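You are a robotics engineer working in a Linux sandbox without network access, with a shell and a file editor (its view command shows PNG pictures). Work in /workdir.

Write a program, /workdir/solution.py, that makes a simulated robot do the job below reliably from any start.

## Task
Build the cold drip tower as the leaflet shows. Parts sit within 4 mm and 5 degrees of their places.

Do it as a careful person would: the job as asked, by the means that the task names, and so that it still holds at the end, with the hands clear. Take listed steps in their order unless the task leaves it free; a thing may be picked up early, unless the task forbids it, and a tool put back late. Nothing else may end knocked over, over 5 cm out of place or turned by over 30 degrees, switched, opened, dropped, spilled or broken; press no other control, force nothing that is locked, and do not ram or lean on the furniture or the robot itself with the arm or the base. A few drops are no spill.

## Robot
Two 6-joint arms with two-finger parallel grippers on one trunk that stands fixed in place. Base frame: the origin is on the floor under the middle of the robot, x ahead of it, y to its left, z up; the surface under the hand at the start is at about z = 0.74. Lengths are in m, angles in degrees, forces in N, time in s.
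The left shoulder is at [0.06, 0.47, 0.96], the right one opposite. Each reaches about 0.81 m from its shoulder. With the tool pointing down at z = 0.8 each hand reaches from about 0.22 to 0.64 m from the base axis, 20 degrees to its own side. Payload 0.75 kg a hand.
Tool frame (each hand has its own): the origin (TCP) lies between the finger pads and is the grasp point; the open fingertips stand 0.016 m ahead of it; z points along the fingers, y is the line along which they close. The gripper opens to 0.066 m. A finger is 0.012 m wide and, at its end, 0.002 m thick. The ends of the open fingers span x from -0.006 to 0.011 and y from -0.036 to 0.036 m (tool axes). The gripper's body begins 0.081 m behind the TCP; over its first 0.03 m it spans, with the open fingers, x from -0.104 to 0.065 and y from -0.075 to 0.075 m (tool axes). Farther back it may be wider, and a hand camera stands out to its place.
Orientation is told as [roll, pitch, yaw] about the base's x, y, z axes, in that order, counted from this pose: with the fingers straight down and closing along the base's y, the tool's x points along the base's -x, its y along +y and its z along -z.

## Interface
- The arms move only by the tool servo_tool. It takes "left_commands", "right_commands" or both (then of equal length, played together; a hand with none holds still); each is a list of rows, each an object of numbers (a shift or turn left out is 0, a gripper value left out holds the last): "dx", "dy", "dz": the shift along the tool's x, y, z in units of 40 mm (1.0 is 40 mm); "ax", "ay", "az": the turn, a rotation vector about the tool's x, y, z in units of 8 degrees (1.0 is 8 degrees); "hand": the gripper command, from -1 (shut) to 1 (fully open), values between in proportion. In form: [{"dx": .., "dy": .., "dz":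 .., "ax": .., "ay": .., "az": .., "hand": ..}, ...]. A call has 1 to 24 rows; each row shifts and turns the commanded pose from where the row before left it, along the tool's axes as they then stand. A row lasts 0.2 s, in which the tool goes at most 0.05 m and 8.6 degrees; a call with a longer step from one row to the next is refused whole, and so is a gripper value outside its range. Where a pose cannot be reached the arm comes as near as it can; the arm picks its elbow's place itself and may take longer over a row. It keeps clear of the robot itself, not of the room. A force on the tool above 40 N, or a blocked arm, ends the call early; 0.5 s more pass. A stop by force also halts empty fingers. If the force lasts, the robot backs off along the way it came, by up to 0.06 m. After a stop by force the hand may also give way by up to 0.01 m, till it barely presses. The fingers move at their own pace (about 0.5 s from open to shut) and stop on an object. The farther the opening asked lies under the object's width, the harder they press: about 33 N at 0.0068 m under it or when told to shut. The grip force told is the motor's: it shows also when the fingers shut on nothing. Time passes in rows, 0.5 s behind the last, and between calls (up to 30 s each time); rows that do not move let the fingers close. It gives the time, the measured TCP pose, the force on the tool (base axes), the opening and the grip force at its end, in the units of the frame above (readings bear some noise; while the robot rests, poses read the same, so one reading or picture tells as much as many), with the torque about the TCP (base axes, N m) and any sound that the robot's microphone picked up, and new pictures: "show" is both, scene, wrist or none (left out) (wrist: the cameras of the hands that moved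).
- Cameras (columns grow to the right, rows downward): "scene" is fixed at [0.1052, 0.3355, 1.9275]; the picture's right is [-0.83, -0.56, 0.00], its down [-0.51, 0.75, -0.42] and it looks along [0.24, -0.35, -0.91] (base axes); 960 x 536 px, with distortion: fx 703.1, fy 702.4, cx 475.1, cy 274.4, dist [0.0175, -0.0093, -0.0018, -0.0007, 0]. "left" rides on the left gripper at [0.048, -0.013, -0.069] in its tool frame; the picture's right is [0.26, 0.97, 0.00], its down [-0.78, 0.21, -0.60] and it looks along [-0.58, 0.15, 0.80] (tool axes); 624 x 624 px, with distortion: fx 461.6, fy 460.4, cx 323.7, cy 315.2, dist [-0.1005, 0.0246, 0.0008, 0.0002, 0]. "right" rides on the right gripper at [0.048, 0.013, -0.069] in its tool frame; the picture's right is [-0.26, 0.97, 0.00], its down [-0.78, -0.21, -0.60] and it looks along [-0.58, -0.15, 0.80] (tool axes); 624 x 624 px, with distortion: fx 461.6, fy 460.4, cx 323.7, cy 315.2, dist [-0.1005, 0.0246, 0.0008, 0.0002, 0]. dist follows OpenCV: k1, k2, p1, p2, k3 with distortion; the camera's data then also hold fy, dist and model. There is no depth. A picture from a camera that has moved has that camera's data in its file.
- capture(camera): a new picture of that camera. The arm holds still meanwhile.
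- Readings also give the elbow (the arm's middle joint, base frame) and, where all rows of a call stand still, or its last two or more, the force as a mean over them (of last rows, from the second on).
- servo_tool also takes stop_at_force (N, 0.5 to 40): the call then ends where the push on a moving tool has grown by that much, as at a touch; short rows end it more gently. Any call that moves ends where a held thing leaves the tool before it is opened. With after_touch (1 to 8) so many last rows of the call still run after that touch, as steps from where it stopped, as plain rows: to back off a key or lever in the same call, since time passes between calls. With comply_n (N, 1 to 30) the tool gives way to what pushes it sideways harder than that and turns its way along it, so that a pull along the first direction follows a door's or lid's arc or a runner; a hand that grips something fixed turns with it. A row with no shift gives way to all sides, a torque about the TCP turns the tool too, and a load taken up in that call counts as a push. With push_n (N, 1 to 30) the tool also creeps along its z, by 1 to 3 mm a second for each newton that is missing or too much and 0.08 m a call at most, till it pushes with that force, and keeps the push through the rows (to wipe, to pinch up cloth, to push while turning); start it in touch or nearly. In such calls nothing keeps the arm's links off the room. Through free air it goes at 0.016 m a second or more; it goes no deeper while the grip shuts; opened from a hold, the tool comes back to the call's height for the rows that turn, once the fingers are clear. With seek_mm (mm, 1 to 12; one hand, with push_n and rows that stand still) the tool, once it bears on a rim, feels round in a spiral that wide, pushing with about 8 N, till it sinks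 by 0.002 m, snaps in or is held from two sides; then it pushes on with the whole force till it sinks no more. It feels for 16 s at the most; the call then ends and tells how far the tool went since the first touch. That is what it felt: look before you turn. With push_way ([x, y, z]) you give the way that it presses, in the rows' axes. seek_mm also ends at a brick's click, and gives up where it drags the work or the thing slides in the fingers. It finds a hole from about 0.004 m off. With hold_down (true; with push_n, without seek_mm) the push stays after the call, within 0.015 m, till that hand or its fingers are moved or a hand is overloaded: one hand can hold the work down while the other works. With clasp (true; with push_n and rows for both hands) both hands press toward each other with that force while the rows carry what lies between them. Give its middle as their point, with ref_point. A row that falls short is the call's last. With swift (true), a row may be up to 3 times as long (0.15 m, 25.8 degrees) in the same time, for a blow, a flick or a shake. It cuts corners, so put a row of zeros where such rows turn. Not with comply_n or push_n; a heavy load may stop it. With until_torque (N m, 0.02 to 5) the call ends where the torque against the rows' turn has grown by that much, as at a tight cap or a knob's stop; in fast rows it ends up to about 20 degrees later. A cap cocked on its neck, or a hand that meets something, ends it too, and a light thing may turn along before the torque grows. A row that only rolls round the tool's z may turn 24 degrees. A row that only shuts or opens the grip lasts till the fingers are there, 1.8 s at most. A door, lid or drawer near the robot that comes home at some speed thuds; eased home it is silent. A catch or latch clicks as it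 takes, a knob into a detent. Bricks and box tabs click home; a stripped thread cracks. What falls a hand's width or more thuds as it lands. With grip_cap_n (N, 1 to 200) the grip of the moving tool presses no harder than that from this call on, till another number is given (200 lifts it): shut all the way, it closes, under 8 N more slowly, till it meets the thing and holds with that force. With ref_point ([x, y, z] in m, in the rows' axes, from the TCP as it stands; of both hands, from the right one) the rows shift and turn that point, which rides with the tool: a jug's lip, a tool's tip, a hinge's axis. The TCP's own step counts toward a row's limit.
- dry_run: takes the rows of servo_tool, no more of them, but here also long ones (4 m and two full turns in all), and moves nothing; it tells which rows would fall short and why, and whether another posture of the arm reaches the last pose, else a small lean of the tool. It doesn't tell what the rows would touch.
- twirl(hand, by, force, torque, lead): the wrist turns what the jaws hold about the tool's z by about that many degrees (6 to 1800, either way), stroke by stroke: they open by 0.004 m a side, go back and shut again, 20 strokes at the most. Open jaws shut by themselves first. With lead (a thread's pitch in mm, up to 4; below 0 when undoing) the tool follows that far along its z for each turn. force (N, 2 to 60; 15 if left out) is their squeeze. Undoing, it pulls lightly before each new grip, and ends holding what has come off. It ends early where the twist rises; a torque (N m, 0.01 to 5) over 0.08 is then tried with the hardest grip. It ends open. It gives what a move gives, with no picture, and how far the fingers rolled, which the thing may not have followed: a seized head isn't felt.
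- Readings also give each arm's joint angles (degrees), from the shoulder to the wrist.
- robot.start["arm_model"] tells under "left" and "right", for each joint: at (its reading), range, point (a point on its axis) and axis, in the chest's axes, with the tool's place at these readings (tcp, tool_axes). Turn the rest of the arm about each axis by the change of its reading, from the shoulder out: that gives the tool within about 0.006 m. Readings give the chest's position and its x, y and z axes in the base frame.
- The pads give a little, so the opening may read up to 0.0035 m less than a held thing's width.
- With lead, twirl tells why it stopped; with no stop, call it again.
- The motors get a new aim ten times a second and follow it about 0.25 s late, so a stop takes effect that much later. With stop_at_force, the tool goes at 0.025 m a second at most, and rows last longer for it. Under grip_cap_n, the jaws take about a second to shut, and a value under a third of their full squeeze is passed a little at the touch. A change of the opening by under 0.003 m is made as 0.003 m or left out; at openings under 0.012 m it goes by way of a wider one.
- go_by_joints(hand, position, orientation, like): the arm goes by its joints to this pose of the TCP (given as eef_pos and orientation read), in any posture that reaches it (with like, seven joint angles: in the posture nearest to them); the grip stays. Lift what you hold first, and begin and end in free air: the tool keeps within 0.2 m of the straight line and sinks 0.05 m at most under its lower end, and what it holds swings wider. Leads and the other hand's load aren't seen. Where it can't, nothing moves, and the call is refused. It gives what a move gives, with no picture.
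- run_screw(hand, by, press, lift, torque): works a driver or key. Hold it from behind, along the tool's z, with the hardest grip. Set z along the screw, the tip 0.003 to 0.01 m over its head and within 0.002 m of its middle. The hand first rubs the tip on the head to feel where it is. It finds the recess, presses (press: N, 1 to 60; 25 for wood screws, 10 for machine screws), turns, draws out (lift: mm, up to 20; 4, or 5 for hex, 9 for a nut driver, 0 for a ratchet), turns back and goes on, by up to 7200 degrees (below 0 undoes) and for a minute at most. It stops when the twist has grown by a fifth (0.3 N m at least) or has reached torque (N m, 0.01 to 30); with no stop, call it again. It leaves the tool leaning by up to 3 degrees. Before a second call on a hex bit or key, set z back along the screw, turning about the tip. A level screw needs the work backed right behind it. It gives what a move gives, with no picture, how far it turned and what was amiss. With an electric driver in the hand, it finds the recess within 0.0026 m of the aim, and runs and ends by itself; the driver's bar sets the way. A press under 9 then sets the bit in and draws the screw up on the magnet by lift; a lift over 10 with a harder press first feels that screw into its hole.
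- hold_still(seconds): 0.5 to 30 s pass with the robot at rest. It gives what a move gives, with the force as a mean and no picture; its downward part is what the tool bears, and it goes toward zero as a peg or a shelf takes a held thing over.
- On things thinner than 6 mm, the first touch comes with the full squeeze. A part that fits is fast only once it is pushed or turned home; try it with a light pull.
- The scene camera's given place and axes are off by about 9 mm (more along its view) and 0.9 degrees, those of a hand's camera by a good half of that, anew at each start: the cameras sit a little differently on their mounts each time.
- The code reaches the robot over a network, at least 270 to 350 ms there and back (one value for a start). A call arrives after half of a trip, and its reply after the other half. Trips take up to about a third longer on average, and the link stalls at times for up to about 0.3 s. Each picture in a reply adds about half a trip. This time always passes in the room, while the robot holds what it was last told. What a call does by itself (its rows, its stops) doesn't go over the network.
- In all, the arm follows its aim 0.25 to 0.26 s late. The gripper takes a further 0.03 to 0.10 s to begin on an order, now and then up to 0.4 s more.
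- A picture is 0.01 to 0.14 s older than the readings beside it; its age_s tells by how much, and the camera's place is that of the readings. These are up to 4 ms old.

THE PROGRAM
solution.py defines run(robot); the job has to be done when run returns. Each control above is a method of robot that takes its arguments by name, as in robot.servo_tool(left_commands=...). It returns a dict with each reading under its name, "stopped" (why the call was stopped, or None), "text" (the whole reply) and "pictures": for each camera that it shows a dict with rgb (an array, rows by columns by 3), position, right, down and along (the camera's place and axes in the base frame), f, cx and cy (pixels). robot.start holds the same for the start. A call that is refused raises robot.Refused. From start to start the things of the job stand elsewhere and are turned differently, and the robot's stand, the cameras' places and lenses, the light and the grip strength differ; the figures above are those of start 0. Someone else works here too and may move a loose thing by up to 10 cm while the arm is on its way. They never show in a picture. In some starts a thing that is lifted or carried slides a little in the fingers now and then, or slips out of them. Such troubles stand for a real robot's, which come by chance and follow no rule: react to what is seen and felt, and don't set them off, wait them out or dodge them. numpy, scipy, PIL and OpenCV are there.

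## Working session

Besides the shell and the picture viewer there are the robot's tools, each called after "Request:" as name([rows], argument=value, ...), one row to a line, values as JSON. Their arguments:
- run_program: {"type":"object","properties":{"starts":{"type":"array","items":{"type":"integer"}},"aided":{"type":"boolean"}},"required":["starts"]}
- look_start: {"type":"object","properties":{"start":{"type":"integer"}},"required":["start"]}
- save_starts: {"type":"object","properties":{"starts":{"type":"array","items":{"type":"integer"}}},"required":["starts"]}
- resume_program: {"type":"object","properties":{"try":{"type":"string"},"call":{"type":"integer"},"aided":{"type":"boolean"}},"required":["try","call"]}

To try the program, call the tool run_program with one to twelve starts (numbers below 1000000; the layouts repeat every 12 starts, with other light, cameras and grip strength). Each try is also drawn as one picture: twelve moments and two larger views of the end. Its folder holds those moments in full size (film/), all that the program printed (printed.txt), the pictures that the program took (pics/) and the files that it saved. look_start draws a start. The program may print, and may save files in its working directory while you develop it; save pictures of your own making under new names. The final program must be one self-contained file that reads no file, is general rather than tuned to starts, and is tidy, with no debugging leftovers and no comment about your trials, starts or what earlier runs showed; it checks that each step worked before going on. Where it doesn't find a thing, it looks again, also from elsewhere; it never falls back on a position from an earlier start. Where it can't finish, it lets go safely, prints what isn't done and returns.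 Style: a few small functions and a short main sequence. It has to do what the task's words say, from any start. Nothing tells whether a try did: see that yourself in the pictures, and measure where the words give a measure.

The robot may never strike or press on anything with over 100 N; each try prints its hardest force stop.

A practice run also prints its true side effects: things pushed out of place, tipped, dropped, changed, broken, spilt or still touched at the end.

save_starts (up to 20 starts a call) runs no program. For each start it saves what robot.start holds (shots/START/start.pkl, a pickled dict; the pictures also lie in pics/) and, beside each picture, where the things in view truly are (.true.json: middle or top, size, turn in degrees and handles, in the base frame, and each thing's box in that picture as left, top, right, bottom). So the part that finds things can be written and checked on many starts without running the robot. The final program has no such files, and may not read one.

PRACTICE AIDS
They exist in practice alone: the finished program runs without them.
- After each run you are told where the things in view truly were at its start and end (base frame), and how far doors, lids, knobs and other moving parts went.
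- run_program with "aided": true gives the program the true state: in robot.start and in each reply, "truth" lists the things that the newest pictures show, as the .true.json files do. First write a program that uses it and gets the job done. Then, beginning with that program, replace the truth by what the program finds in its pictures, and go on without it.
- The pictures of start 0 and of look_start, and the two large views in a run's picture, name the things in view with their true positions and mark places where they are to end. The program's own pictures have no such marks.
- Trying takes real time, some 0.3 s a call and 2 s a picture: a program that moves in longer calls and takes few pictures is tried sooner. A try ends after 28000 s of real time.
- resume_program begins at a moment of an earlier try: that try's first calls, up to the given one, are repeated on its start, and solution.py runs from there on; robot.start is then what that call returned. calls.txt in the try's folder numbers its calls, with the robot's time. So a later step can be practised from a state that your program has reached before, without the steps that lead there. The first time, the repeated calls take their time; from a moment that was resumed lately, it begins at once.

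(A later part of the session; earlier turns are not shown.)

```bash
cd /workdir && ls && wc -l src/* src_v3/* && cat src/40_arm.py
```

```text
dev
pics
runs
shots
solution.py
src
src_v1
src_v2
src_v3
start0
v
   130 src/10_kin.py
   212 src/20_shapes.py
   195 src/30_vision.py
   132 src/40_arm.py
    48 src/50_calibration.py
   154 src/60_room.py
   389 src/70_builder.py
   130 src_v3/10_kin.py
   212 src_v3/20_shapes.py
   195 src_v3/30_vision.py
   128 src_v3/40_arm.py
    48 src_v3/50_calibration.py
   154 src_v3/60_room.py
   389 src_v3/70_builder.py
  2516 total
# ---------------------------------------------------------------- the arms

DOWN = np.diag([-1.0, 1, -1])
ROW = ("dx", "dy", "dz", "ax", "ay", "az")
SAG = np.array([0, 0.165, 0.155, 0.9, 0.45, 0])  # degrees that a joint gives per N m
FRICTION = np.array([0.27, 0.2, 0.43, 0.13, 0.13, 0.3])  # degrees that it trails its command
FRICTION_GROWTH = np.array([0, 0.078, 0, 0, 0, 0])


class Arm:
    """Moves one arm in true joint angles, making up for its zero errors, sag and friction."""

    def __init__(self, robot, side):
        self.robot, self.side = robot, side
        self.zero, self.flex, self.bias = np.zeros(6), np.zeros(6), np.zeros(6)
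        self.note(robot.start)
        self.mount = self.drawn_mount = inv(forward(side, self.reading)) @ camera_pose(robot.start["pictures"][side])
        self.aim, self.way = self.joints, np.zeros(6)  # where the joints were last sent, and from which side
        self.command = self.load = self.way_out = None

    def note(self, reply):
        T = shift(*np.array(reply[self.side + "_eef_pos"]) * 1000)
        T[:3, :3] = Rotation.from_euler("xyz", reply[self.side + "_orientation"], degrees=True).as_matrix() @ DOWN
        self.reading, self.opening = inverse(self.side, T), reply[self.side + "_opening"] * 1000

    def call(self, control, **arguments):
        """Runs one of the robot's controls and sees that it went through and that the load is still held."""
        try:
            reply = control(**arguments)
        except self.robot.Refused as refusal:
            self.aim, self.command = self.joints, None
            raise Trouble(f"the {self.side} arm refused: {refusal}") from None
        self.note(reply)
        amiss = reply["stopped"] or ("out of reach" in reply["text"] and "out of reach")
        if amiss:
            self.aim, self.command = self.joints, self.reading if "now the measured one" in reply["text"] else None
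        if self.load and self.opening < 4:
            lost, self.load = self.load, None
            raise Trouble(f"the {lost.name} has slipped out of the {self.side} hand")
        if amiss:
            raise Trouble(f"the {self.side} arm stopped: {amiss}")

    def true_joints(self, reading):
        return reading + self.zero + self.flex * gravity(self.side, reading)

    @property
    def joints(self):
        return self.true_joints(self.reading)

    @property
    def pose(self):
        return forward(self.side, self.joints)

    @property
    def aimed(self):
        return forward(self.side, self.aim)

    def order(self, q):
        """The command that brings the joints on to q."""
        self.aim, self.way, load = q, np.clip(self.way + (q - self.aim) / 0.03, -1, 1), gravity(self.side, q)
        return q - self.zero - (self.flex + SAG) * load - self.bias + self.way * (FRICTION + FRICTION_GROWTH * abs(load))

    def jump(self, q):
        """Goes by the joints through free air; this also makes the commanded pose known."""
        command = self.order(q)
        T, sign = forward(self.side, command), 1 if self.side == "right" else -1
        self.call(self.robot.go_by_joints, hand=self.side, position=(T[:3, 3] / 1000).tolist(),
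                  orientation=Rotation.from_matrix(T[:3, :3] @ DOWN).as_euler("xyz", degrees=True).tolist(),
                  like=(np.insert(command, 2, 0) * [sign, 1, 1, 1, sign, 1, sign]).tolist())
        self.command = command

    def send(self, rows):
        for start in range(0, len(rows), 24):
            self.call(self.robot.servo_tool, **{self.side + "_commands": rows[start:start + 24]})

    def follow(self, path):
        """Runs through these joint angles, one row each."""
        if min(map(slack, path)) < min(-4, slack(self.aim) - 1):
            raise Trouble(f"the {self.side} arm can't reach there")
        if self.command is None:
            self.jump(self.joints)
        rows = []
        for command in map(self.order, path):
            step = untwist(inv(forward(self.side, self.command)) @ forward(self.side, command))
            count = int(max(norm(step[:3]) / 45, norm(step[3:]) / 8)) + 1
            poses = [forward(self.side, c) for c in np.linspace(self.command, command, count + 1)]
            rows += [dict(zip(ROW, (untwist(inv(a) @ b) / np.repeat([40, 8], 3)).tolist())) for a, b in zip(poses, poses[1:])]
            self.command = command
        self.send(rows)

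    def straight(self, goal, step):
        """Joint angles that take the tool straight to a pose."""
        change = untwist(inv(self.aimed) @ goal)
        count = int(max(norm(change[:3]) / step, norm(change[3:]) / 3)) + 1
        return [inverse(self.side, self.aimed @ twist(change * t)) for t in np.linspace(0, 1, count + 1)[1:]]

    def line(self, goal, step):
        self.follow(self.straight(goal, step))

    def sweep(self, goal):
        """Moves the joints evenly to these angles."""
        far, turn = norm(forward(self.side, goal)[:3, 3] - self.aimed[:3, 3]), abs(goal - self.aim)
        self.follow(np.linspace(self.aim, goal, int(max(far / 25, turn.max() / 5)) + 3)[1:])
        self.learn(0.4 * (turn > 2))

    def learn(self, gain):
        self.bias += gain * np.clip(self.joints - self.aim, -0.8, 0.8)

    def approach(self, goal, run_up, point=(0, 0, 0), within=0.6):
        """Brings a point that rides with the tool to where the goal pose puts it. Friction stops the joints alike
        only if they come from the same side, so each correction takes the same run-up, from the given pose."""
        q = inverse(self.side, goal)
        run = q - inverse(self.side, run_up)
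        start = q - np.copysign(np.maximum(abs(run), 0.4), run)
        path = self.straight(forward(self.side, start), 6)
        for _ in range(5):
            self.follow([*path, *np.linspace(start, q, 5)])
            if norm((carried(goal, point) - carried(self.pose, point)) * [1, 1, 0.6]) < within:
                break
            self.learn(0.9)
            path = [start]

    def grip(self, opening):
        if abs(opening - self.opening) > 3:
            self.send([{"hand": opening / 33 - 1}])

    def look(self):
        picture = self.robot.capture(camera=self.side)["pictures"][self.side]
        self.reading = inverse(self.side, camera_pose(picture) @ inv(self.drawn_mount))
        return View(self, picture)
```

```bash
cd /workdir && cat src_v3/40_arm.py && cat src/70_builder.py
```

```text
# ---------------------------------------------------------------- the arms

DOWN = np.diag([-1.0, 1, -1])
SAG = np.array([0, 0.165, 0.155, 0.9, 0.45, 0])  # degrees that a joint gives per N m
FRICTION = np.array([0.27, 0.2, 0.43, 0.13, 0.13, 0.3])  # degrees that it trails its command
FRICTION_GROWTH = np.array([0, 0.078, 0, 0, 0, 0])


class Arm:
    """Moves one arm in true joint angles, making up for its zero errors, sag and friction."""

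    def __init__(self, robot, side):
        self.robot, self.side = robot, side
        self.zero, self.flex, self.bias = np.zeros(6), np.zeros(6), np.zeros(6)
        self.note(robot.start)
        self.mount = self.drawn_mount = inv(forward(side, self.reading)) @ camera_pose(robot.start["pictures"][side])
        self.command = self.load = self.way_out = None

    def note(self, reply):
        T = shift(*np.array(reply[self.side + "_eef_pos"]) * 1000)
        T[:3, :3] = Rotation.from_euler("xyz", reply[self.side + "_orientation"], degrees=True).as_matrix() @ DOWN
        self.reading, self.opening = inverse(self.side, T), reply[self.side + "_opening"] * 1000

    def call(self, control, **arguments):
        """Runs one of the robot's controls and sees that it went through and that the load is still held."""
        try:
            reply = control(**arguments)
        except self.robot.Refused as refusal:
            self.command = None
            raise Trouble(f"the {self.side} arm refused: {refusal}") from None
        self.note(reply)
        amiss = reply["stopped"] or ("out of reach" in reply["text"] and "out of reach")
        if amiss:
            self.command = self.reading if "now the measured one" in reply["text"] else None
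        if self.load and self.opening < 4:
            lost, self.load = self.load, None
            raise Trouble(f"the {lost.name} has slipped out of the {self.side} hand")
        if amiss:
            raise Trouble(f"the {self.side} arm stopped: {amiss}")

    def true_joints(self, reading):
        return reading + self.zero + self.flex * gravity(self.side, reading)

    @property
    def joints(self):
        return self.true_joints(self.reading)

    @property
    def pose(self):
        return forward(self.side, self.joints)

    def order(self, q, way):
        """The command that brings the joints to q when they move in these directions."""
        load = gravity(self.side, q)
        return q - self.zero - (self.flex + SAG) * load - self.bias + way * (FRICTION + FRICTION_GROWTH * abs(load))

    def jump(self, q):
        """Goes by the joints through free air; this also makes the commanded pose known."""
        command = self.order(q, 0)
        T, sign = forward(self.side, command), 1 if self.side == "right" else -1
        self.call(self.robot.go_by_joints, hand=self.side, position=(T[:3, 3] / 1000).tolist(),
                  orientation=Rotation.from_matrix(T[:3, :3] @ DOWN).as_euler("xyz", degrees=True).tolist(),
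                  like=(np.insert(command, 2, 0) * [sign, 1, 1, 1, sign, 1, sign]).tolist())
        self.command = command

    def send(self, rows):
        for start in range(0, len(rows), 24):
            self.call(self.robot.servo_tool, **{self.side + "_commands": rows[start:start + 24]})

    def follow(self, path):
        """Runs through these joint angles, one row each."""
        if min(map(slack, path)) < min(-4, slack(self.joints) - 1):
            raise Trouble(f"the {self.side} arm can't reach there")
        if self.command is None:
            self.jump(self.joints)
        rows, last = [], self.joints
        for q in path:
            way = np.clip((q - last) / 0.06, -1, 1)
            last, command = q, self.order(q, way)
            step = untwist(inv(forward(self.side, self.command)) @ forward(self.side, command))
            count = int(max(norm(step[:3]) / 45, norm(step[3:]) / 8)) + 1
            poses = [forward(self.side, c) for c in np.linspace(self.command, command, count + 1)]
            rows += [dict(zip(("dx", "dy", "dz", "ax", "ay", "az"), (untwist(inv(a) @ b) / np.repeat([40, 8], 3)).tolist()))
                     for a, b in zip(poses, poses[1:])]
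            self.command = command
        self.send(rows)
        return way

    def line(self, goal, step=8.0):
        """Moves the tool straight to a pose."""
        start = self.pose
        change = untwist(inv(start) @ goal)
        count = int(max(norm(change[:3]) / step, norm(change[3:]) / 3)) + 1
        path = [inverse(self.side, start @ twist(change * t)) for t in np.linspace(0, 1, count + 1)[1:]]
        return self.follow(path)

    def sweep(self, goal, step=25.0):
        """Moves the joints evenly to these angles."""
        start = self.joints
        far = norm(forward(self.side, goal)[:3, 3] - self.pose[:3, 3])
        count = int(max(far / step, abs(goal - start).max() / 5)) + 2
        ease = np.linspace(0, 1, count + 1)[1:]
        way = self.follow([start + (goal - start) * t for t in ease])
        self.learn(goal, way * (abs(goal - start) > 2), 0.4)

    def learn(self, goal, moved, gain):
        self.bias += gain * abs(moved) * np.clip(self.joints - goal, -0.8, 0.8)

    def settle(self, goal, point=(0, 0, 0), within=0.7, tries=8):
        """Corrects until a point that rides with the tool lies where the goal pose puts it."""
        for _ in range(tries):
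            error = carried(goal, point) - carried(self.pose, point)
            if norm(error * [1, 1, 0.6]) < within:
                break
            q = inverse(self.side, goal)
            self.learn(q, self.follow([q]), 0.35)
        return norm(carried(goal, point) - carried(self.pose, point))

    def grip(self, opening):
        if abs(opening - self.opening) > 3:
            self.send([{"hand": opening / 33 - 1}])

    def look(self):
        picture = self.robot.capture(camera=self.side)["pictures"][self.side]
        self.reading = inverse(self.side, camera_pose(picture) @ inv(self.drawn_mount))
        return View(self, picture)


# ---------------------------------------------------------------- looking and handling

MIDDLE = [np.zeros(3)]
# The leaflet's steps: part, its seats, their height over the table, how far it goes in.
STEPS = [("carafe", MIDDLE, 22, 7), *[("pillar", CORNERS, 22, 14)] * 3, ("shelf", MIDDLE, 122, 26),
         ("chamber", MIDDLE, 122, 12), ("filter", MIDDLE, 140, 58), *[("pillar", CORNERS, 134, 14)] * 3,
         ("shelf", MIDDLE, 234, 26), ("flask", MIDDLE, 234, 12), ("lid", MIDDLE, 316, 8)]
PLACES = np.array(list(itertools.product(range(171, 770, 49), range(-600, 540, 49))))
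HOVER = 20  # how far over the mouth of its seat a part is looked at
RELAY = 45  # the cost of setting a part down on the way
NUDGES = [(0, 0), (0, 0), (1.8, 0), (-0.9, 1.6), (-0.9, -1.6), (-2.4, 0), (1.2, 2.1), (1.2, -2.1)]


def rests(name):
    """The poses in which a part stands upright."""
    return [shift(z=TABLE + z) for z in ((12, 0) if name == "pillar" else (0,))]


def places_near(point, reach):
    return PLACES[norm(PLACES - point[:2]) < reach]


def parked(side):
    sign = np.sign(SHOULDER[side][1])
    return inverse(side, tool_pose((330, 520 * sign, 1070), 10 * sign, 0))


def seated(part, seat):
    error = inv(seat.pose) @ part.pose
    return norm(error[:2, 3]) < 5 and abs(error[2, 3]) < 4 and lean(error) < 4


class Builder(Room):
    def __init__(self, robot):
        super().__init__()
        self.arms = [Arm(robot, side) for side in SIDES]
        self.working, self.rounds, self.setbacks = None, 0, 0

    @property
    def steps(self):
        """The steps still to be done."""
        return STEPS[max(len(self.tower) - 1, 0):]

    def seats(self):
        """The empty seats for the next step."""
        name, corners, height, _ = self.steps[0]
        seats = [Part(name, self.tower[0].pose @ shift(*corner[:2], height)) for corner in corners]
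        return [seat for seat in seats if all(norm(seat.middle - part.middle) > 5 for part in self.tower if part.name == name)]

    def travel(self, arm, goal, opening=None):
        """Takes the arm to a posture, once the other one is out of the way."""
        if self.working not in (None, arm):
            self.park()
        self.working = arm
        if opening and opening < arm.opening:
            arm.grip(opening)
        for q in self.route(arm, goal):
            arm.sweep(q)
        if opening:
            arm.grip(opening)

    def park(self):
        if self.working:
            self.travel(self.working, parked(self.working.side))
            self.working.jump(parked(self.working.side))
            self.working = None

    # ------------------------------------------------------------ the table

    def look_at(self, arm, target, distances, tilts, turns):
        """A list with a picture of the target, if the hand can get one."""
        for q in self.viewpoints(arm, target, distances, tilts, turns):
            self.travel(arm, q, OPEN)
            return [arm.look()]
        return []

    def overview(self):
        """Pictures of the table and the tower's top, from other directions each time."""
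        views, turns = [], np.roll([0, 25, -25], -self.rounds)
        self.rounds += 1
        for arm in sorted(self.arms, key=lambda arm: arm is not self.working):
            for x, y in ((340, 400), (580, 400), (580, 130), (340, 130)):
                target = np.array([x, np.copysign(y, SHOULDER[arm.side][1]), TABLE + 20])
                views += self.look_at(arm, target, (400, 460), (-12, 0, 10, 20, 30), turns)
            for tilts in ((10, 20), (45, 35)) if self.tower else ():
                views += self.look_at(arm, self.tower[-1].middle, (300, 360), tilts, turns)
        return views

    def calibrate(self):
        """Finds the base, each arm's errors and the leaflet. Gives the pictures taken for it."""
        for arm in self.arms:
            arm.zero, arm.flex = np.zeros(6), np.zeros(6)
            if not self.rounds:
                arm.jump(parked(arm.side))
        views = self.overview()
        for arm in self.arms:
            measure_mount(arm, [view for view in views if view.arm is arm])
        match, base = max((found for view in views for found in
                           search([view], "base", rests("base"), places_near([470, 0], 370), (), 1)), key=first)
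        if match < 0.3:
            raise Trouble("the base is not to be seen")
        behind = shift(*base.pose[:3, 3]) @ shift(x=100)
        self.fixtures = [Part("leaflet", behind)]
        for arm in self.arms[::-1]:
            views += self.look_round(arm, base, [view.reading for view in facing(views, base) if view.arm is arm])
        sightings = [(view, seen) for view in facing(views, base) if (seen := sight_base(view, base)) is not None]
        if min(sum(view.arm is arm for view, _ in sightings) for arm in self.arms) < 4:
            raise Trouble("too few pictures show the base")
        pose, misfit = solve_calibration(self.arms, sightings, base.pose)
        if np.sort(misfit)[-2] > 5:
            raise Trouble("the pictures of the base disagree")
        self.tower = [base.at(pose)]
        for view in views:
            view.locate()
        leanings = [shift(z=TABLE) @ spin(Z, angle) for angle in np.arange(-5, 5.1, 2)]
        match, leaflet = max(search(views, "leaflet", leanings, places_near(behind[:2, 3] + [50, 0], 200), self.tower, 3), key=first)
        self.fixtures = [leaflet] if match > 0.5 else self.fixtures
        return views

    def look_round(self, arm, base, used):
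        """Pictures of the base from postures as unlike each other and those used as can be."""
        free = np.array(list(self.viewpoints(arm, base.middle, (250, 330, 410), (-10, 10, 25, 40), rolls=(-35, 0, 35))))
        views, used = [], used or [arm.reading]
        for _ in range(5 if len(free) else 0):
            used.append(free[np.min([norm((free - q) * [2, 2, 2, 1, 1, 1]) for q in used], axis=0).argmax()])
            self.travel(arm, used[-1])
            views.append(arm.look())
        return views

    def survey(self, views=None):
        """Finds the tower and the loose parts, looking again from elsewhere while one is missing."""
        for _ in range(3):
            views = views or self.overview()
            self.find_tower(views)
            missing, name = self.find_loose(views), self.steps[0][0]
            if name in missing and self.find_at_seat(views):
                missing.remove(name)
            if not missing:
                return
            views = None

    def find_tower(self, views):
        base, others = self.tower[0], self.parts(self.tower[:1])
        if refine(views, base, others)[0] < 0.45:
            turned = shift(z=TABLE) @ spin(Z, bearing(base.pose[:, 0]))
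            match, found = max(search(views, "base", [turned], places_near(base.middle, 160), (), 3), key=first)
            if match < 0.3:
                raise Trouble("the base is not to be seen")
            self.move_tower(found.pose @ inv(base.pose))

    def move_tower(self, move):
        for part in self.tower:
            part.pose = move @ part.pose

    def find_loose(self, views):
        """Checks the loose parts and searches for those that are not where they were. Gives the names still missing."""
        missing = [step[0] for step in self.steps]
        self.loose = [part for part in self.loose if not facing(views, part) or refine(views, part, self.parts([part]))[0] > 0.4]
        for part in self.loose:
            missing.remove(part.name)
        rated = [found for name in dict.fromkeys(missing) for found in
                 search(views, name, rests(name), PLACES, self.tower, 2 * sum(step[0] == name for step in STEPS) + 2)]
        new = []
        for match, part in sorted(rated, key=first, reverse=True):
            inside = carried(part.pose, part.shape.surface * [0.7, 0.7, 1])
            if match > 0.3 and part.name in missing and all(other.gap(inside) > 1 for other in self.tower + self.loose + new):
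                new.append(part)
                missing.remove(part.name)
        for match, part in [refine(views, part, [*self.parts(), *(p for p in new if p is not part)]) for part in new]:
            if match > 0.4:
                self.add_loose(part)
            else:
                missing.append(part.name)
        return missing

    def add_loose(self, part):
        self.loose.append(part)
        if part.pose[2, 3] > TABLE + 10:
            self.fixtures.append(Part("board", part.pose))
        points = np.vstack([part.surface, self.tower[0].surface])[:, :2]
        self.near_corner, self.far_corner = np.minimum(self.near_corner, points.min(0)), np.maximum(self.far_corner, points.max(0))

    def find_at_seat(self, views):
        """Looks whether the next part has got into a seat, or lies askew on it."""
        starts = [twist(v) for v in grid(u=(10, 10), v=(10, 10))]
        tried = [(*refine(views, seat.at(seat.pose @ shift(z=lean(start) / 2) @ start), self.parts(), [4, 4, 4, 5, 5, 4]), seat)
                 for seat in self.seats() for start in starts]
        match, part, seat = max(tried, key=first)
        if match > 0.4:
            self.tower.append(seat) if seated(part, seat) else self.loose.append(part)
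        return match > 0.4

    # ------------------------------------------------------------ planning a move

    def options(self, parts, opening, rise):
        """For each arm and grasp: the cost of the handiest of these parts, that part turned to suit, and as it is."""
        return {(arm, i): min(((*self.reach(arm, part, grasp, opening, rise), part) for part in parts), key=first)
                for arm in self.arms for i, (grasp, _) in enumerate(grasps(parts[0].name))}

    def plan(self):
        """The next move toward the hardest empty seat: arm, grasp, part, goal, and how far it goes in there."""
        name, _, _, depth = self.steps[0]
        parts = [part for part in self.loose if part.name == name]
        choices = [(grasp, cost + self.dice.uniform(0, 12 * self.setbacks)) for grasp, cost in grasps(name)]
        if not parts:
            raise Trouble(f"no {name} is to be seen")

        def cheapest(takes, puts):
            return min(((takes[key][0] + puts[key][0] + choices[key[1]][1], key) for key in takes), key=first)

        takes = self.options(parts, approach_opening(name), RISE)
        puts = max((self.options([seat], release_opening(name), depth + HOVER) for seat in self.seats()),
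                   key=lambda puts: cheapest(puts, puts)[0])
        moves = [(*cheapest(takes, puts), puts)]
        if moves[0][0] > RELAY + cheapest(takes, takes)[0] / 2 + cheapest(puts, puts)[0] / 2:
            for spot in self.spots(name, {cheapest(ends, ends)[1][0].side for ends in (takes, puts)}):
                stops = self.options([spot], approach_opening(name), RISE)
                cost, key = cheapest(takes, stops)
                moves.append((cost + cheapest(stops, puts)[0] + RELAY, key, stops))
        cost, key, goals = min(moves, key=first)
        if cost == np.inf:
            raise Trouble(f"the {name} is out of reach")
        _, turned, part = takes[key]
        part.pose = turned.pose
        return key[0], choices[key[1]][0], part, goals[key][1], depth * (goals is puts)

    # ------------------------------------------------------------ measuring from close by

    def measure(self, view, parts, frame, twists, spread, others):
        """The motion that brings these parts onto the picture, how well they match then, and how many edges show."""
        start, _ = scan([view], parts, frame, twists, others, 160)
        return max((fit([view], parts, frame, spread, others, start=guess) for guess in (np.zeros(6), start)),
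                   key=lambda found: found[1])

    def measure_part(self, view, part, tilt=0.2):
        twists = grid(x=(8, 0.8), y=(8, 0.8), w=(4 * part.shape.turns, 1))
        spread = [3, 3, 1, tilt, tilt, 3 if part.shape.turns else 0.01]
        move, match, count = self.measure(view, [part], part.pose, twists, spread, self.parts([part]))
        if match < 0.4 or count < 20:
            raise Trouble(f"the {part.name} is not where it was")
        return part.at(move @ part.pose)

    def measure_load(self, view):
        """Finds how the part sits in the fingers. Gives it as it is in the room."""
        arm, pads, tried = view.arm, view.hand @ shift(3, 0, 8), []
        for slid in (0, -14, 14, -28, 28):
            part = arm.load.at(pads @ spin(Y, slid) @ inv(pads) @ view.hand @ arm.load.pose)
            move, match, _ = self.measure(view, [part], pads, grid(x=(9, 0.75), z=(12, 1), v=(8, 1)),
                                          [1.5, 0.4, 1.5, 0.6, 3, 0.6], self.parts())
            tried.append((match - abs(slid) / 300, part.at(move @ part.pose)))
            if tried[-1][0] > 0.5:
                break
        match, part = max(tried, key=first)
        if match < 0.3:
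            raise Trouble(f"the {part.name} is not to be seen in the hand")
        arm.load = part.at(inv(view.hand) @ part.pose)
        return part

    def measure_tower(self, view, load, height):
        """Sets the tower where this picture shows it at a height. Gives its shift."""
        frame = self.tower[0].pose @ shift(z=height - TABLE)
        twists = grid(x=(4, 0.8), y=(4, 0.8), w=(2, 1))
        move, match, count = self.measure(view, self.tower, frame, twists, [1, 1, 0.6, 0.1, 0.1, 0.6], self.loose + [load])
        if match < 0.3 and count > 60:
            raise Trouble("the tower is not where it was")
        level = upright(move @ frame, height) @ inv(frame)
        self.move_tower(level)
        return level

    # ------------------------------------------------------------ handling

    def take(self, arm, part, grasp):
        opening, width = approach_opening(part.name), GRIPS[part.name][3]
        self.travel(arm, inverse(arm.side, part.pose @ grasp @ shift(z=-BACK)), opening)
        arm.way_out = arm.pose
        for back in (28, 0):
            part.pose = self.measure_part(arm.look(), part).pose
            tool = part.pose @ grasp @ shift(z=-back)
            arm.line(tool, 6)
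            arm.settle(tool, within=1.2 + back / 20, tries=4)
        held = inv(arm.pose) @ part.pose
        arm.grip(0)
        if not width - 5 < arm.opening < width + 2.5:
            arm.grip(opening)
            raise Trouble(f"the fingers missed the {part.name}")
        self.loose.remove(part)
        arm.load = part.at(shift(y=-carried(held, grasp[:3, 3])[1]) @ held)
        arm.way_out = shift(z=RISE) @ arm.pose
        arm.line(shift(z=14) @ arm.pose, 3)
        arm.line(arm.way_out, 6)
        arm.way_out = None
        self.measure_load(arm.look())

    def put(self, arm, goal, depth):
        """Sets the load down on the table, or, with a depth to go in by, on the tower."""
        height = (depth or 20) + HOVER
        self.travel(arm, inverse(arm.side, shift(z=height) @ goal.pose @ inv(arm.load.pose)))
        arm.way_out = arm.pose
        for nudge in NUDGES:
            view = arm.look()
            load = self.measure_load(view)
            if depth:
                goal.pose = self.measure_tower(view, load, goal.pose[2, 3]) @ goal.pose
            if self.lower(arm, goal.at(shift(*nudge) @ goal.pose), depth):
                return self.let_go(arm, goal, depth)
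            arm.line(shift(z=height + goal.pose[2, 3] - (arm.pose @ arm.load.pose)[2, 3]) @ arm.pose, 4)
        raise Trouble(f"the {goal.name} does not go in")

    def lower(self, arm, goal, depth):
        """Lowers the load onto its place. Tells whether it got there."""
        tool, foot = goal.pose @ inv(arm.load.pose), arm.load.pose[:3, 3]
        arm.line(shift(z=depth + 4) @ tool, 5)
        arm.settle(shift(z=depth + 4) @ tool, foot, within=0.7 if depth else 2)
        for height in ([depth - 6] if depth > 10 else []) + [-1]:
            arm.line(shift(z=height) @ tool, 2.5)
            if carried(arm.pose, foot)[2] - goal.pose[2, 3] > max(height, 0) + 3.5:
                return False
        view = arm.look()
        load = self.measure_load(view)
        if depth:
            self.measure_tower(view, load, goal.pose[2, 3])
        error = inv(goal.pose) @ load.pose
        return error[2, 3] < 4 and lean(error) < 4

    def let_go(self, arm, goal, depth):
        """Opens the hand, draws it back and looks whether the part stands as it should."""
        arm.load, tool = None, arm.pose
        arm.way_out = tool @ shift(z=-BACK)
        arm.grip(release_opening(goal.name))
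        arm.line(tool @ shift(z=-25), 4)
        arm.line(arm.way_out, 8)
        arm.way_out = None
        seen = self.measure_part(arm.look(), goal, 1.5)
        if not depth:
            self.add_loose(goal.at(upright(seen.pose, TABLE)))
        elif seated(seen, goal):
            self.tower.append(min(self.seats(), key=lambda seat: norm(seat.middle - goal.middle)))
        else:
            raise Trouble(f"the {goal.name} does not sit right")

    def free_hand(self):
        """Backs the working hand off, and sets what it holds down well away from the tower."""
        arm = self.working
        if arm and arm.way_out is not None:
            way_out, arm.way_out = arm.way_out, None
            arm.line(way_out, 4)
        if arm and arm.load:
            name, grasp = arm.load.name, inv(arm.load.pose)
            options = [self.reach(arm, spot, grasp, release_opening(name), 20 + HOVER) for spot in self.spots(name, [arm.side], 190)]
            options = [(cost + 4 * rank + self.dice.uniform(0, 12 * self.setbacks), spot)
                       for rank, (cost, spot) in enumerate(options) if cost < np.inf]
            if not options:
                raise Trouble(f"no free place for the {name}")
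            self.put(arm, min(options, key=first)[1], 0)

    def advance(self):
        """Does the next step, after getting its bearings if need be."""
        if not self.tower:
            self.survey(self.calibrate())
        elif self.setbacks:
            todo = len(self.steps)
            self.free_hand()
            self.survey()
            if len(self.steps) < todo:
                return
        for _ in range(4):
            arm, grasp, part, goal, depth = self.plan()
            self.take(arm, part, grasp)
            self.put(arm, goal, depth)
            if depth:
                return
        raise Trouble(f"the {part.name} does not get nearer to the tower")


def run(robot):
    builder = Builder(robot)
    while builder.steps and builder.setbacks < 7:
        try:
            builder.advance()
            builder.setbacks = 0
        except Trouble as trouble:
            print(f"Setback: {trouble}.")
            builder.setbacks += 1
    for last_move in (builder.free_hand, builder.park):
        try:
            last_move()
        except Trouble as trouble:
            print(f"Setback: {trouble}.")
    print("Not built in: " + ", ".join(step[0] for step in builder.steps) if builder.steps else "The tower is built.")
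```

```bash
cd /workdir && cat src/10_kin.py src/20_shapes.py
```

```text
"""Builds the cold drip tower.

Each hand first calibrates its joints and its camera on the tower's base. Every part is then found by
fitting its outline to the hand's pictures, measured again in the fingers, set down and checked.
Lengths are in mm, angles in degrees, poses are 4 x 4 matrices in the base frame.
"""
import functools
import itertools

import cv2
import numpy as np
from scipy.optimize import least_squares
from scipy.spatial.transform import Rotation

TABLE = 740.0
X, Y, Z = 0, 1, 2
SIDES = ("right", "left")
SHOULDER = {"right": np.array([60.0, -470, 960]), "left": np.array([60.0, 470, 960])}
OPEN = 66.0


class Trouble(Exception):
    """A step that did not work."""


# ---------------------------------------------------------------- poses and kinematics

def shift(x=0.0, y=0.0, z=0.0):
    T = np.eye(4)
    T[:3, 3] = x, y, z
    return T


def spin(axis, angle):
    T, (i, j) = np.eye(4), ((1, 2), (2, 0), (0, 1))[axis]
    T[i, i] = T[j, j] = np.cos(np.radians(angle))
    T[j, i] = np.sin(np.radians(angle))
    T[i, j] = -T[j, i]
    return T


def twist(v):
    """The pose made of a shift and a rotation vector."""
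    T = shift(*v[:3])
    T[:3, :3] = cv2.Rodrigues(np.radians(np.array(v[3:], float)))[0]
    return T


def untwist(T):
    return np.r_[T[:3, 3], Rotation.from_matrix(T[:3, :3]).as_rotvec(degrees=True)]


def inv(T):
    return np.linalg.inv(T)


def norm(v):
    return np.linalg.norm(v, axis=-1)


def first(option):
    return option[0]


def carried(T, points):
    return np.asarray(points) @ T[:3, :3].T + T[:3, 3]


def bearing(v):
    return np.degrees(np.arctan2(v[1], v[0]))


def lean(T):
    return np.degrees(np.arccos(np.clip(T[2, 2], -1, 1)))


def upright(T, height):
    """The pose stood level at this height."""
    return shift(T[0, 3], T[1, 3], height) @ spin(Z, bearing(T[:, 0]))


def tool_pose(point, heading, tilt, roll=0.0):
    """The tool at a point, tilted from straight down toward a heading."""
    return shift(*point) @ spin(Z, heading) @ spin(Y, 180 - tilt) @ spin(Z, roll)


def links(side, q):
    """Frames of the shoulder, elbow, wrist and tool."""
    shoulder = shift(*SHOULDER[side]) @ spin(Z, q[0]) @ spin(Y, q[1])
    elbow = shoulder @ shift(59.55, 0, 300) @ spin(Y, q[2])
    wrist = elbow @ shift(z=300) @ spin(Z, q[3]) @ spin(Y, q[4])
    return shoulder, elbow, wrist, wrist @ spin(Z, q[5]) @ shift(z=200)


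def forward(side, q):
    return links(side, q)[3]


def inverse(side, T):
    """Joint angles for a tool pose, with the wrist bent downward."""
    wrist = T[:3, 3] - 200 * T[:3, 2] - SHOULDER[side]
    out, far = np.hypot(*wrist[:2]), norm(wrist)
    upper = np.arctan2(out, wrist[2]) - np.arccos(min(1.0, (305.85**2 + far**2 - 300**2) / (611.7 * far)))
    fore = np.degrees(np.arctan2(out - 305.85 * np.sin(upper), wrist[2] - 305.85 * np.cos(upper)))
    waist, shoulder = bearing(wrist), np.degrees(upper) - 11.227
    R = (spin(Y, -fore) @ spin(Z, -waist) @ T)[:3, :3]
    return np.array([waist, shoulder, fore - shoulder, bearing(R[:, 2]), lean(R), bearing([-R[2, 0], R[2, 1]])])


def slack(q):
    """Degrees to the nearest joint limit or singular posture."""
    return min((q - [-100, -60, 22, -158, 10, -158]).min(), ([100, 66, 168, 158, 118, 158] - q).min())


def stride(side, a, b):
    """Roughly how far the hand's parts move between two postures."""
    return norm(forward(side, a)[:3, 3] - forward(side, b)[:3, 3]) + 1.5 * abs(a - b).max()


def gravity(side, q):
    """Torque of the arm's weight on each joint, in N m."""
    shoulder, elbow, wrist, tool = links(side, q)
    masses = [(0.8, carried(shoulder, [42, 0, 210])), (0.6, carried(elbow, [0, 0, 150])),
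              (0.9, carried(tool, [-12, 0, -110]))]
    joints = [(shoulder, Y, 0), (elbow, Y, 1), (elbow, Z, 2), (wrist, Y, 2)]
    torque = [sum(-0.0098 * kg * np.cross(T[:3, axis], at - T[:3, 3])[2] for kg, at in masses[borne:])
              for T, axis, borne in joints]
    return np.r_[0, torque, 0]


# ---------------------------------------------------------------- the parts' shapes

WOOD, WALNUT, BRASS, BLACK, WHITE, GLASS = (np.log(np.array(rgb) + 12.0) for rgb in (
    (190, 160, 100), (85, 52, 36), (140, 98, 20), (28, 27, 22), (170, 160, 140), (140, 135, 95)))
FAR = 60.0
CORNERS = [64.0 * np.array([np.cos(a), np.sin(a), 0]) for a in np.radians([0, 120, 240])]


class Shape:
    """The edges that a part shows and the tubes that it fills; the origin is the middle of its underside."""

    def __init__(self, tubes, turns=False):
        self.tubes = np.array(tubes, float)  # x, y, inner radius, outer radius, bottom, top, opaque
        self.turns, self.height = turns, self.tubes[:, 5].max()
        self.radius = (norm(self.tubes[:, :2]) + self.tubes[:, 3]).max()
        self.surface = np.vstack([fan(0, 360, 6 + int(outer / 3)) * outer + [x, y, z]
                                  for x, y, _, outer, bottom, top, _ in self.tubes
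                                  for z in np.linspace(bottom, top, int((top - bottom) / 20) + 2)])
        self.rims, self.cones = [], []

    def rim(self, points, outward, before, after, colours, sharp):
        """A level edge between two faces, whose slopes are given as (outward, up) parts of their normals."""
        faces = [outward * n[0] + [0, 0, n[1]] for n in (before, after)]
        rest = np.tile(np.r_[colours[0], colours[1], sharp], (len(points), 1))
        self.rims.append(np.hstack([points, np.cross([0, 0, 1], outward), *faces, rest]))
        return self

    def lathe(self, profile, at=(0, 0, 0)):
        """A turned body. Profile rows: radius, height, colour from there on, and 1 for a sharp edge, 0 for an
        edge seen only in outline, None for one not to be trusted."""
        steps = np.diff([row[:2] for row in profile], axis=0)
        normals = steps[:, ::-1] * [1, -1] / norm(steps)[:, None]
        for i, (r, z, colour, sharp) in enumerate(profile[:-1]):
            if abs(steps[i][1]) > 3 and normals[i][0] > 0.3:
                self.cones.append((np.array(at, float), (r, z), profile[i + 1][:2], normals[i], colour))
            if i and sharp is not None:
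                outward = fan(0, 360, int(np.clip(1.7 * r, 12, 110)))
                self.rim(outward * r + [0, 0, z] + at, outward, normals[i - 1], normals[i],
                         (profile[i - 1][2], colour), sharp)
        return self

    def edges(self, eye):
        """Rows of point, tangent and contrast (left against right) of the edges that face the eye."""
        rims = np.vstack(self.rims)
        sight = eye - rims[:, :3]
        facing = [(sight * rims[:, k:k + 3]).sum(1) / norm(sight) for k in (6, 9)]
        right, left = (np.where(f[:, None] > 0, rims[:, k:k + 3], WOOD) for f, k in zip(facing, (12, 15)))
        shown = (facing[0] * facing[1] < 0) | ((np.minimum(*facing) > 0.1) & (rims[:, 18] > 0))
        found = [np.hstack([rims[:, :6], left - right])[shown]]
        for at, low, high, normal, colour in self.cones:
            e = eye - at
            cosine = (low[0] - normal[1] / normal[0] * (e[2] - low[1])) / np.hypot(*e[:2])
            count = max(2, int((high[1] - low[1]) / 3))
            for sign in (-1, 1) if abs(cosine) < 0.97 else ():
                outward = spin(Z, bearing(e) + sign * np.degrees(np.arccos(cosine)))[:3, 0]
                a, b = (at + outward * r + [0, 0, z] for r, z in (low, high))
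                points = a + np.outer((np.arange(count) + 0.7) / (count + 0.4), b - a)
                found.append(np.c_[points, np.tile(np.r_[sign * (b - a) / norm(b - a), colour - WOOD], (count, 1))])
        return np.vstack(found)

    def gap(self, points, radii):
        """The least distance to these balls, up to FAR."""
        near = np.maximum(norm(points[:, :2]) - self.radius, points[:, 2] - self.height) - radii < FAR
        if not near.any():
            return FAR
        x, y, inner, outer, bottom, top, _ = self.tubes.T
        out, z = np.hypot(points[near, :1] - x, points[near, 1:2] - y), points[near, 2:]
        side, over = np.maximum(out - outer, inner - out).clip(0), np.maximum(bottom - z, z - top).clip(0)
        return min(FAR, (np.hypot(side, over) - radii[near, None]).min())


def fan(start, end, count):
    angles = np.radians(start + (end - start) * (np.arange(count) + 0.5) / count)
    return np.c_[np.cos(angles), np.sin(angles), 0 * angles]


def base_shape():
    shape = Shape([(0, 0, 0, 83, 2, 19, 1), (0, 0, 39, 43, 21, 26, 1)] +
                  [(*c[:2], 0, 5, 21, 33, 1) for c in CORNERS], turns=True)
    shape.lathe([(83.1, 2, BRASS, None), (83.1, 8, WALNUT, 1), (83.1, 18.9, WALNUT, 0), (81.2, 21, WALNUT, 0),
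                 (43.1, 21, BRASS, None), (43.1, 28.1, BRASS, 1), (41.5, 28.1, BRASS, None), (38.9, 25.8, WALNUT, 1),
                 (38.9, 21, WALNUT, None)])
    for corner in CORNERS:
        shape.lathe([(4.9, 21, BRASS, None), (4.9, 31.5, BRASS, 0), (3, 35.3, BRASS, 0), (0, 35.3, BRASS, None)], corner)
    return shape


def shelf_shape():
    shape = Shape([(0, 0, 24, 40, 0, 12, 1)] + [(*c[:2] * share, 0, 15, 0, 12, 1) for c in CORNERS for share in (0.61, 0.69)] +
                  [(*c[:2], 5.5, 15, 0, 12, 1) for c in CORNERS], turns=True)
    arcs = [(0, 40, fan(24, 96, 15)), (CORNERS[0], 15, fan(-90, 90, 14)),
            (0, -24, fan(0, 120, 14)), (CORNERS[0], -5.4, fan(0, 360, 14))]
    runs = [(at + r * out, out) for at, r, out in arcs]
    runs += [(np.outer(np.linspace(40, 63, 8), [1, 0, 0]) + 15 * out, out) for out in
             (np.tile([0, side, 0], (8, 1)) for side in (-1, 1))]
    for (points, outward), angle in itertools.product(runs, (0, 120, 240)):
        R = spin(Z, angle)[:3, :3].T
        shape.rim(points @ R + [0, 0, 12], outward @ R, (1, 0), (0, 1), (WALNUT - 0.5, WALNUT), 1)
        shape.rim(points @ R, outward @ R, (0, -1), (1, 0), (WALNUT, WALNUT - 0.5), 0)
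    return shape


def finger(opening, sign, back):
    """The four corners of a finger's section, so far behind its tip (tool axes)."""
    inner, outer = opening / 2 + 0.099 * back, opening / 2 + 1.9 + 0.44 * back
    return np.array([(x, sign * y, 16 - back) for x, y in (
        (-1.2 - 0.356 * back, inner), (8.9 + 0.284 * back, inner),
        (8.7 + 0.2 * back, outer), (-1.2 - 0.356 * back, outer))])


def dotted(a, b, spacing, contrast):
    """Edge rows along a straight line."""
    length = norm(b - a)
    return [np.r_[a + (b - a) * t / length, (b - a) / length, contrast] for t in np.arange(0.5, length - 0.3, spacing)]


class Fingers(Shape):
    """The outline of the open fingers' ends (tool axes)."""

    def edges(self, eye):
        found = []
        for sign in (-1, 1):
            corners = np.vstack([finger(OPEN, sign, back) for back in (0, 30)])
            sight = corners - eye
            hull = cv2.convexHull(np.float32(sight[:, :2] / sight[:, 2:]), returnPoints=False)[:, 0]
            for i, j in zip(hull, np.roll(hull, 1)):
                found += dotted(corners[i], corners[j], 1, BLACK - WOOD) if min(i, j) < 4 else []
        return np.array(found)


class Leaflet(Shape):
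    """The leaflet leans back from the middle of its lower edge; the wall may be right behind it."""

    def edges(self, eye):
        corners = np.array([(80, 210, 145), (0, 210, 3), (0, -210, 3), (80, -210, 145)], float)
        return np.vstack([dotted(a, b, 6, WHITE - WOOD) for a, b in zip(corners, corners[1:])])

    def gap(self, points, radii):
        x, y, z = points.T
        wedge = np.max([0.49 * z - 0.87 * x, abs(y) - 210, z - 265], axis=0)
        return min(FAR, (np.minimum(wedge, 195 - x) - radii).min())


SHAPES = {
    "fingers": Fingers([(0, 0, 0, 0, 0, 0, 0)]),
    "leaflet": Leaflet([(0, 0, 0, 0, 0, 0, 0)]),
    "base": base_shape(),
    "board": Shape([(0, 0, 0, 34, -12, 0, 0), (0, 0, 0, 5, 0, 11, 0)]),
    "shelf": shelf_shape(),
    "hub": Shape([(0, 0, 24, 40, 0, 12, 1)]).lathe(
        [(24, 0, WALNUT, None), (40, 0, WALNUT, 0), (40, 12, WALNUT, 0), (24, 12, WALNUT, 0), (24, 0, WALNUT, 0),
         (40, 0, WALNUT, None)]),
    "pillar": Shape([(0, 0, 0, 11, 0, 100, 1), (0, 0, 0, 5, 100, 124, 1)]).lathe(
        [(0, 0, BRASS, None), (10.8, 0, BRASS, 0), (10.8, 16, WALNUT, 1), (10.8, 100, WALNUT, 0),
         (4.9, 100, BRASS, None), (4.9, 122.5, BRASS, 0), (2.7, 126, BRASS, 0), (0, 126, BRASS, None)]),
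    "carafe": Shape([(0, 0, 0, 38, 0, 50, 0), (0, 0, 0, 32, 50, 58, 0), (0, 0, 25, 26.3, 65, 82, 1)]).lathe(
        [(35, 0, GLASS, None), (37.6, 3, GLASS, 0), (37.6, 46, GLASS, 0), (25.8, 61, GLASS, None),
         (26.2, 65.2, BLACK, 1), (26.2, 81.7, BLACK, 0), (0, 81.7, BLACK, None)]),
    "chamber": Shape([(0, 0, 0, 21, 0, 11, 1), (0, 0, 0, 29, 11, 13.7, 1), (0, 0, 26, 28.5, 13, 76, 0),
                      (0, 0, 28.5, 29.5, 69, 76, 1)]).lathe(
        [(0, 0, BLACK, None), (21.2, 0, BLACK, 0), (21.2, 11, BLACK, None), (29, 11, BLACK, 0), (29, 13.7, BLACK, 0),
         (28.2, 13.7, GLASS, None), (28.2, 69.2, BLACK, None), (29.5, 69.2, BLACK, 1), (29.5, 76, BLACK, 0),
         (0, 76, BLACK, None)]),
    "filter": Shape([(0, 0, 0, 24, 0, 4, 1), (0, 0, 0, 3, 4, 50, 1), (0, 0, 0, 7, 50, 66, 1)]).lathe(
        [(0, 0, WHITE, None), (24, 0, WHITE, 0), (24, 4, WHITE, 1), (3, 4, WHITE, None), (3, 50, WHITE, None),
         (7, 50, WHITE, 0), (7, 65, WHITE, 0), (5, 67, WHITE, 0), (0, 67, WHITE, None)]),
    "flask": Shape([(0, 0, 0, 22, 0, 11, 1), (0, 0, 0, 29, 11, 13, 1), (0, 0, 0, 44, 22, 62, 0),
                    (0, 0, 26.5, 27.5, 76, 89, 1)]).lathe(
        [(0, 0, BRASS, None), (22.2, 0, BRASS, 0), (22.2, 11, BRASS, None), (29, 11, BRASS, 0), (29, 13, GLASS, None),
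         (43.9, 31, GLASS, 0), (43.9, 55, GLASS, 0), (26.5, 74, GLASS, None), (27.5, 76.3, BRASS, 1),
         (27.5, 88.3, BRASS, 0), (0, 88.3, BRASS, None)]),
    "lid": Shape([(0, 0, 0, 21.5, 0, 8, 1), (0, 0, 0, 29, 8, 14, 1), (0, 0, 0, 9, 14, 30, 1)]).lathe(
        [(0, 0, WALNUT, None), (21.5, 0, WALNUT, 0), (21.5, 7.8, WALNUT, None), (29, 7.8, WALNUT, 0),
         (29, 13.6, WALNUT, 0), (27, 15.8, WALNUT, 0), (9, 15.8, BRASS, None), (9, 29, BRASS, 0), (6.7, 31, BRASS, 0),
         (0, 31, BRASS, None)]),
}


class Part:
    def __init__(self, name, pose):
        self.name, self.shape, self.pose = name, SHAPES[name], pose

    def at(self, pose):
        return Part(self.name, pose)

    @property
    def middle(self):
        return carried(self.pose, [0, 0, self.shape.height / 2])

    @property
    def surface(self):
        return carried(self.pose, self.shape.surface)

    def local(self, points):
        return (points - self.pose[:3, 3]) @ self.pose[:3, :3]

    def hides(self, points, eye, margin):
        """Which points the part hides from the eye; margin grows it."""
        points, eye = self.local(points)[:, None], self.local(eye)
        x, y, inner, outer, bottom, top, _ = self.shape.tubes[self.shape.tubes[:, 6] > 0].T
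        ray = eye - points
        ends = (np.array([bottom - margin, top + margin])[:, None] - points[..., 2]) / (ray[..., 2] + 1e-9)
        enter, leave = np.maximum(ends.min(0), 0), np.minimum(ends.max(0), 1)
        start, flat = points[..., :2] - np.c_[x, y], ray[..., :2]
        nearest = np.clip(-(start * flat).sum(-1) / ((flat * flat).sum(-1) + 1e-9), enter, leave)
        least, *most = (norm(start + t[..., None] * flat) for t in (nearest, enter, leave))
        return ((enter < leave) & (least < outer + margin) & (np.maximum(*most) > inner - margin)).any(1)

    def gap(self, points, radii=0):
        return self.shape.gap(self.local(points), np.zeros(len(points)) + radii)
```

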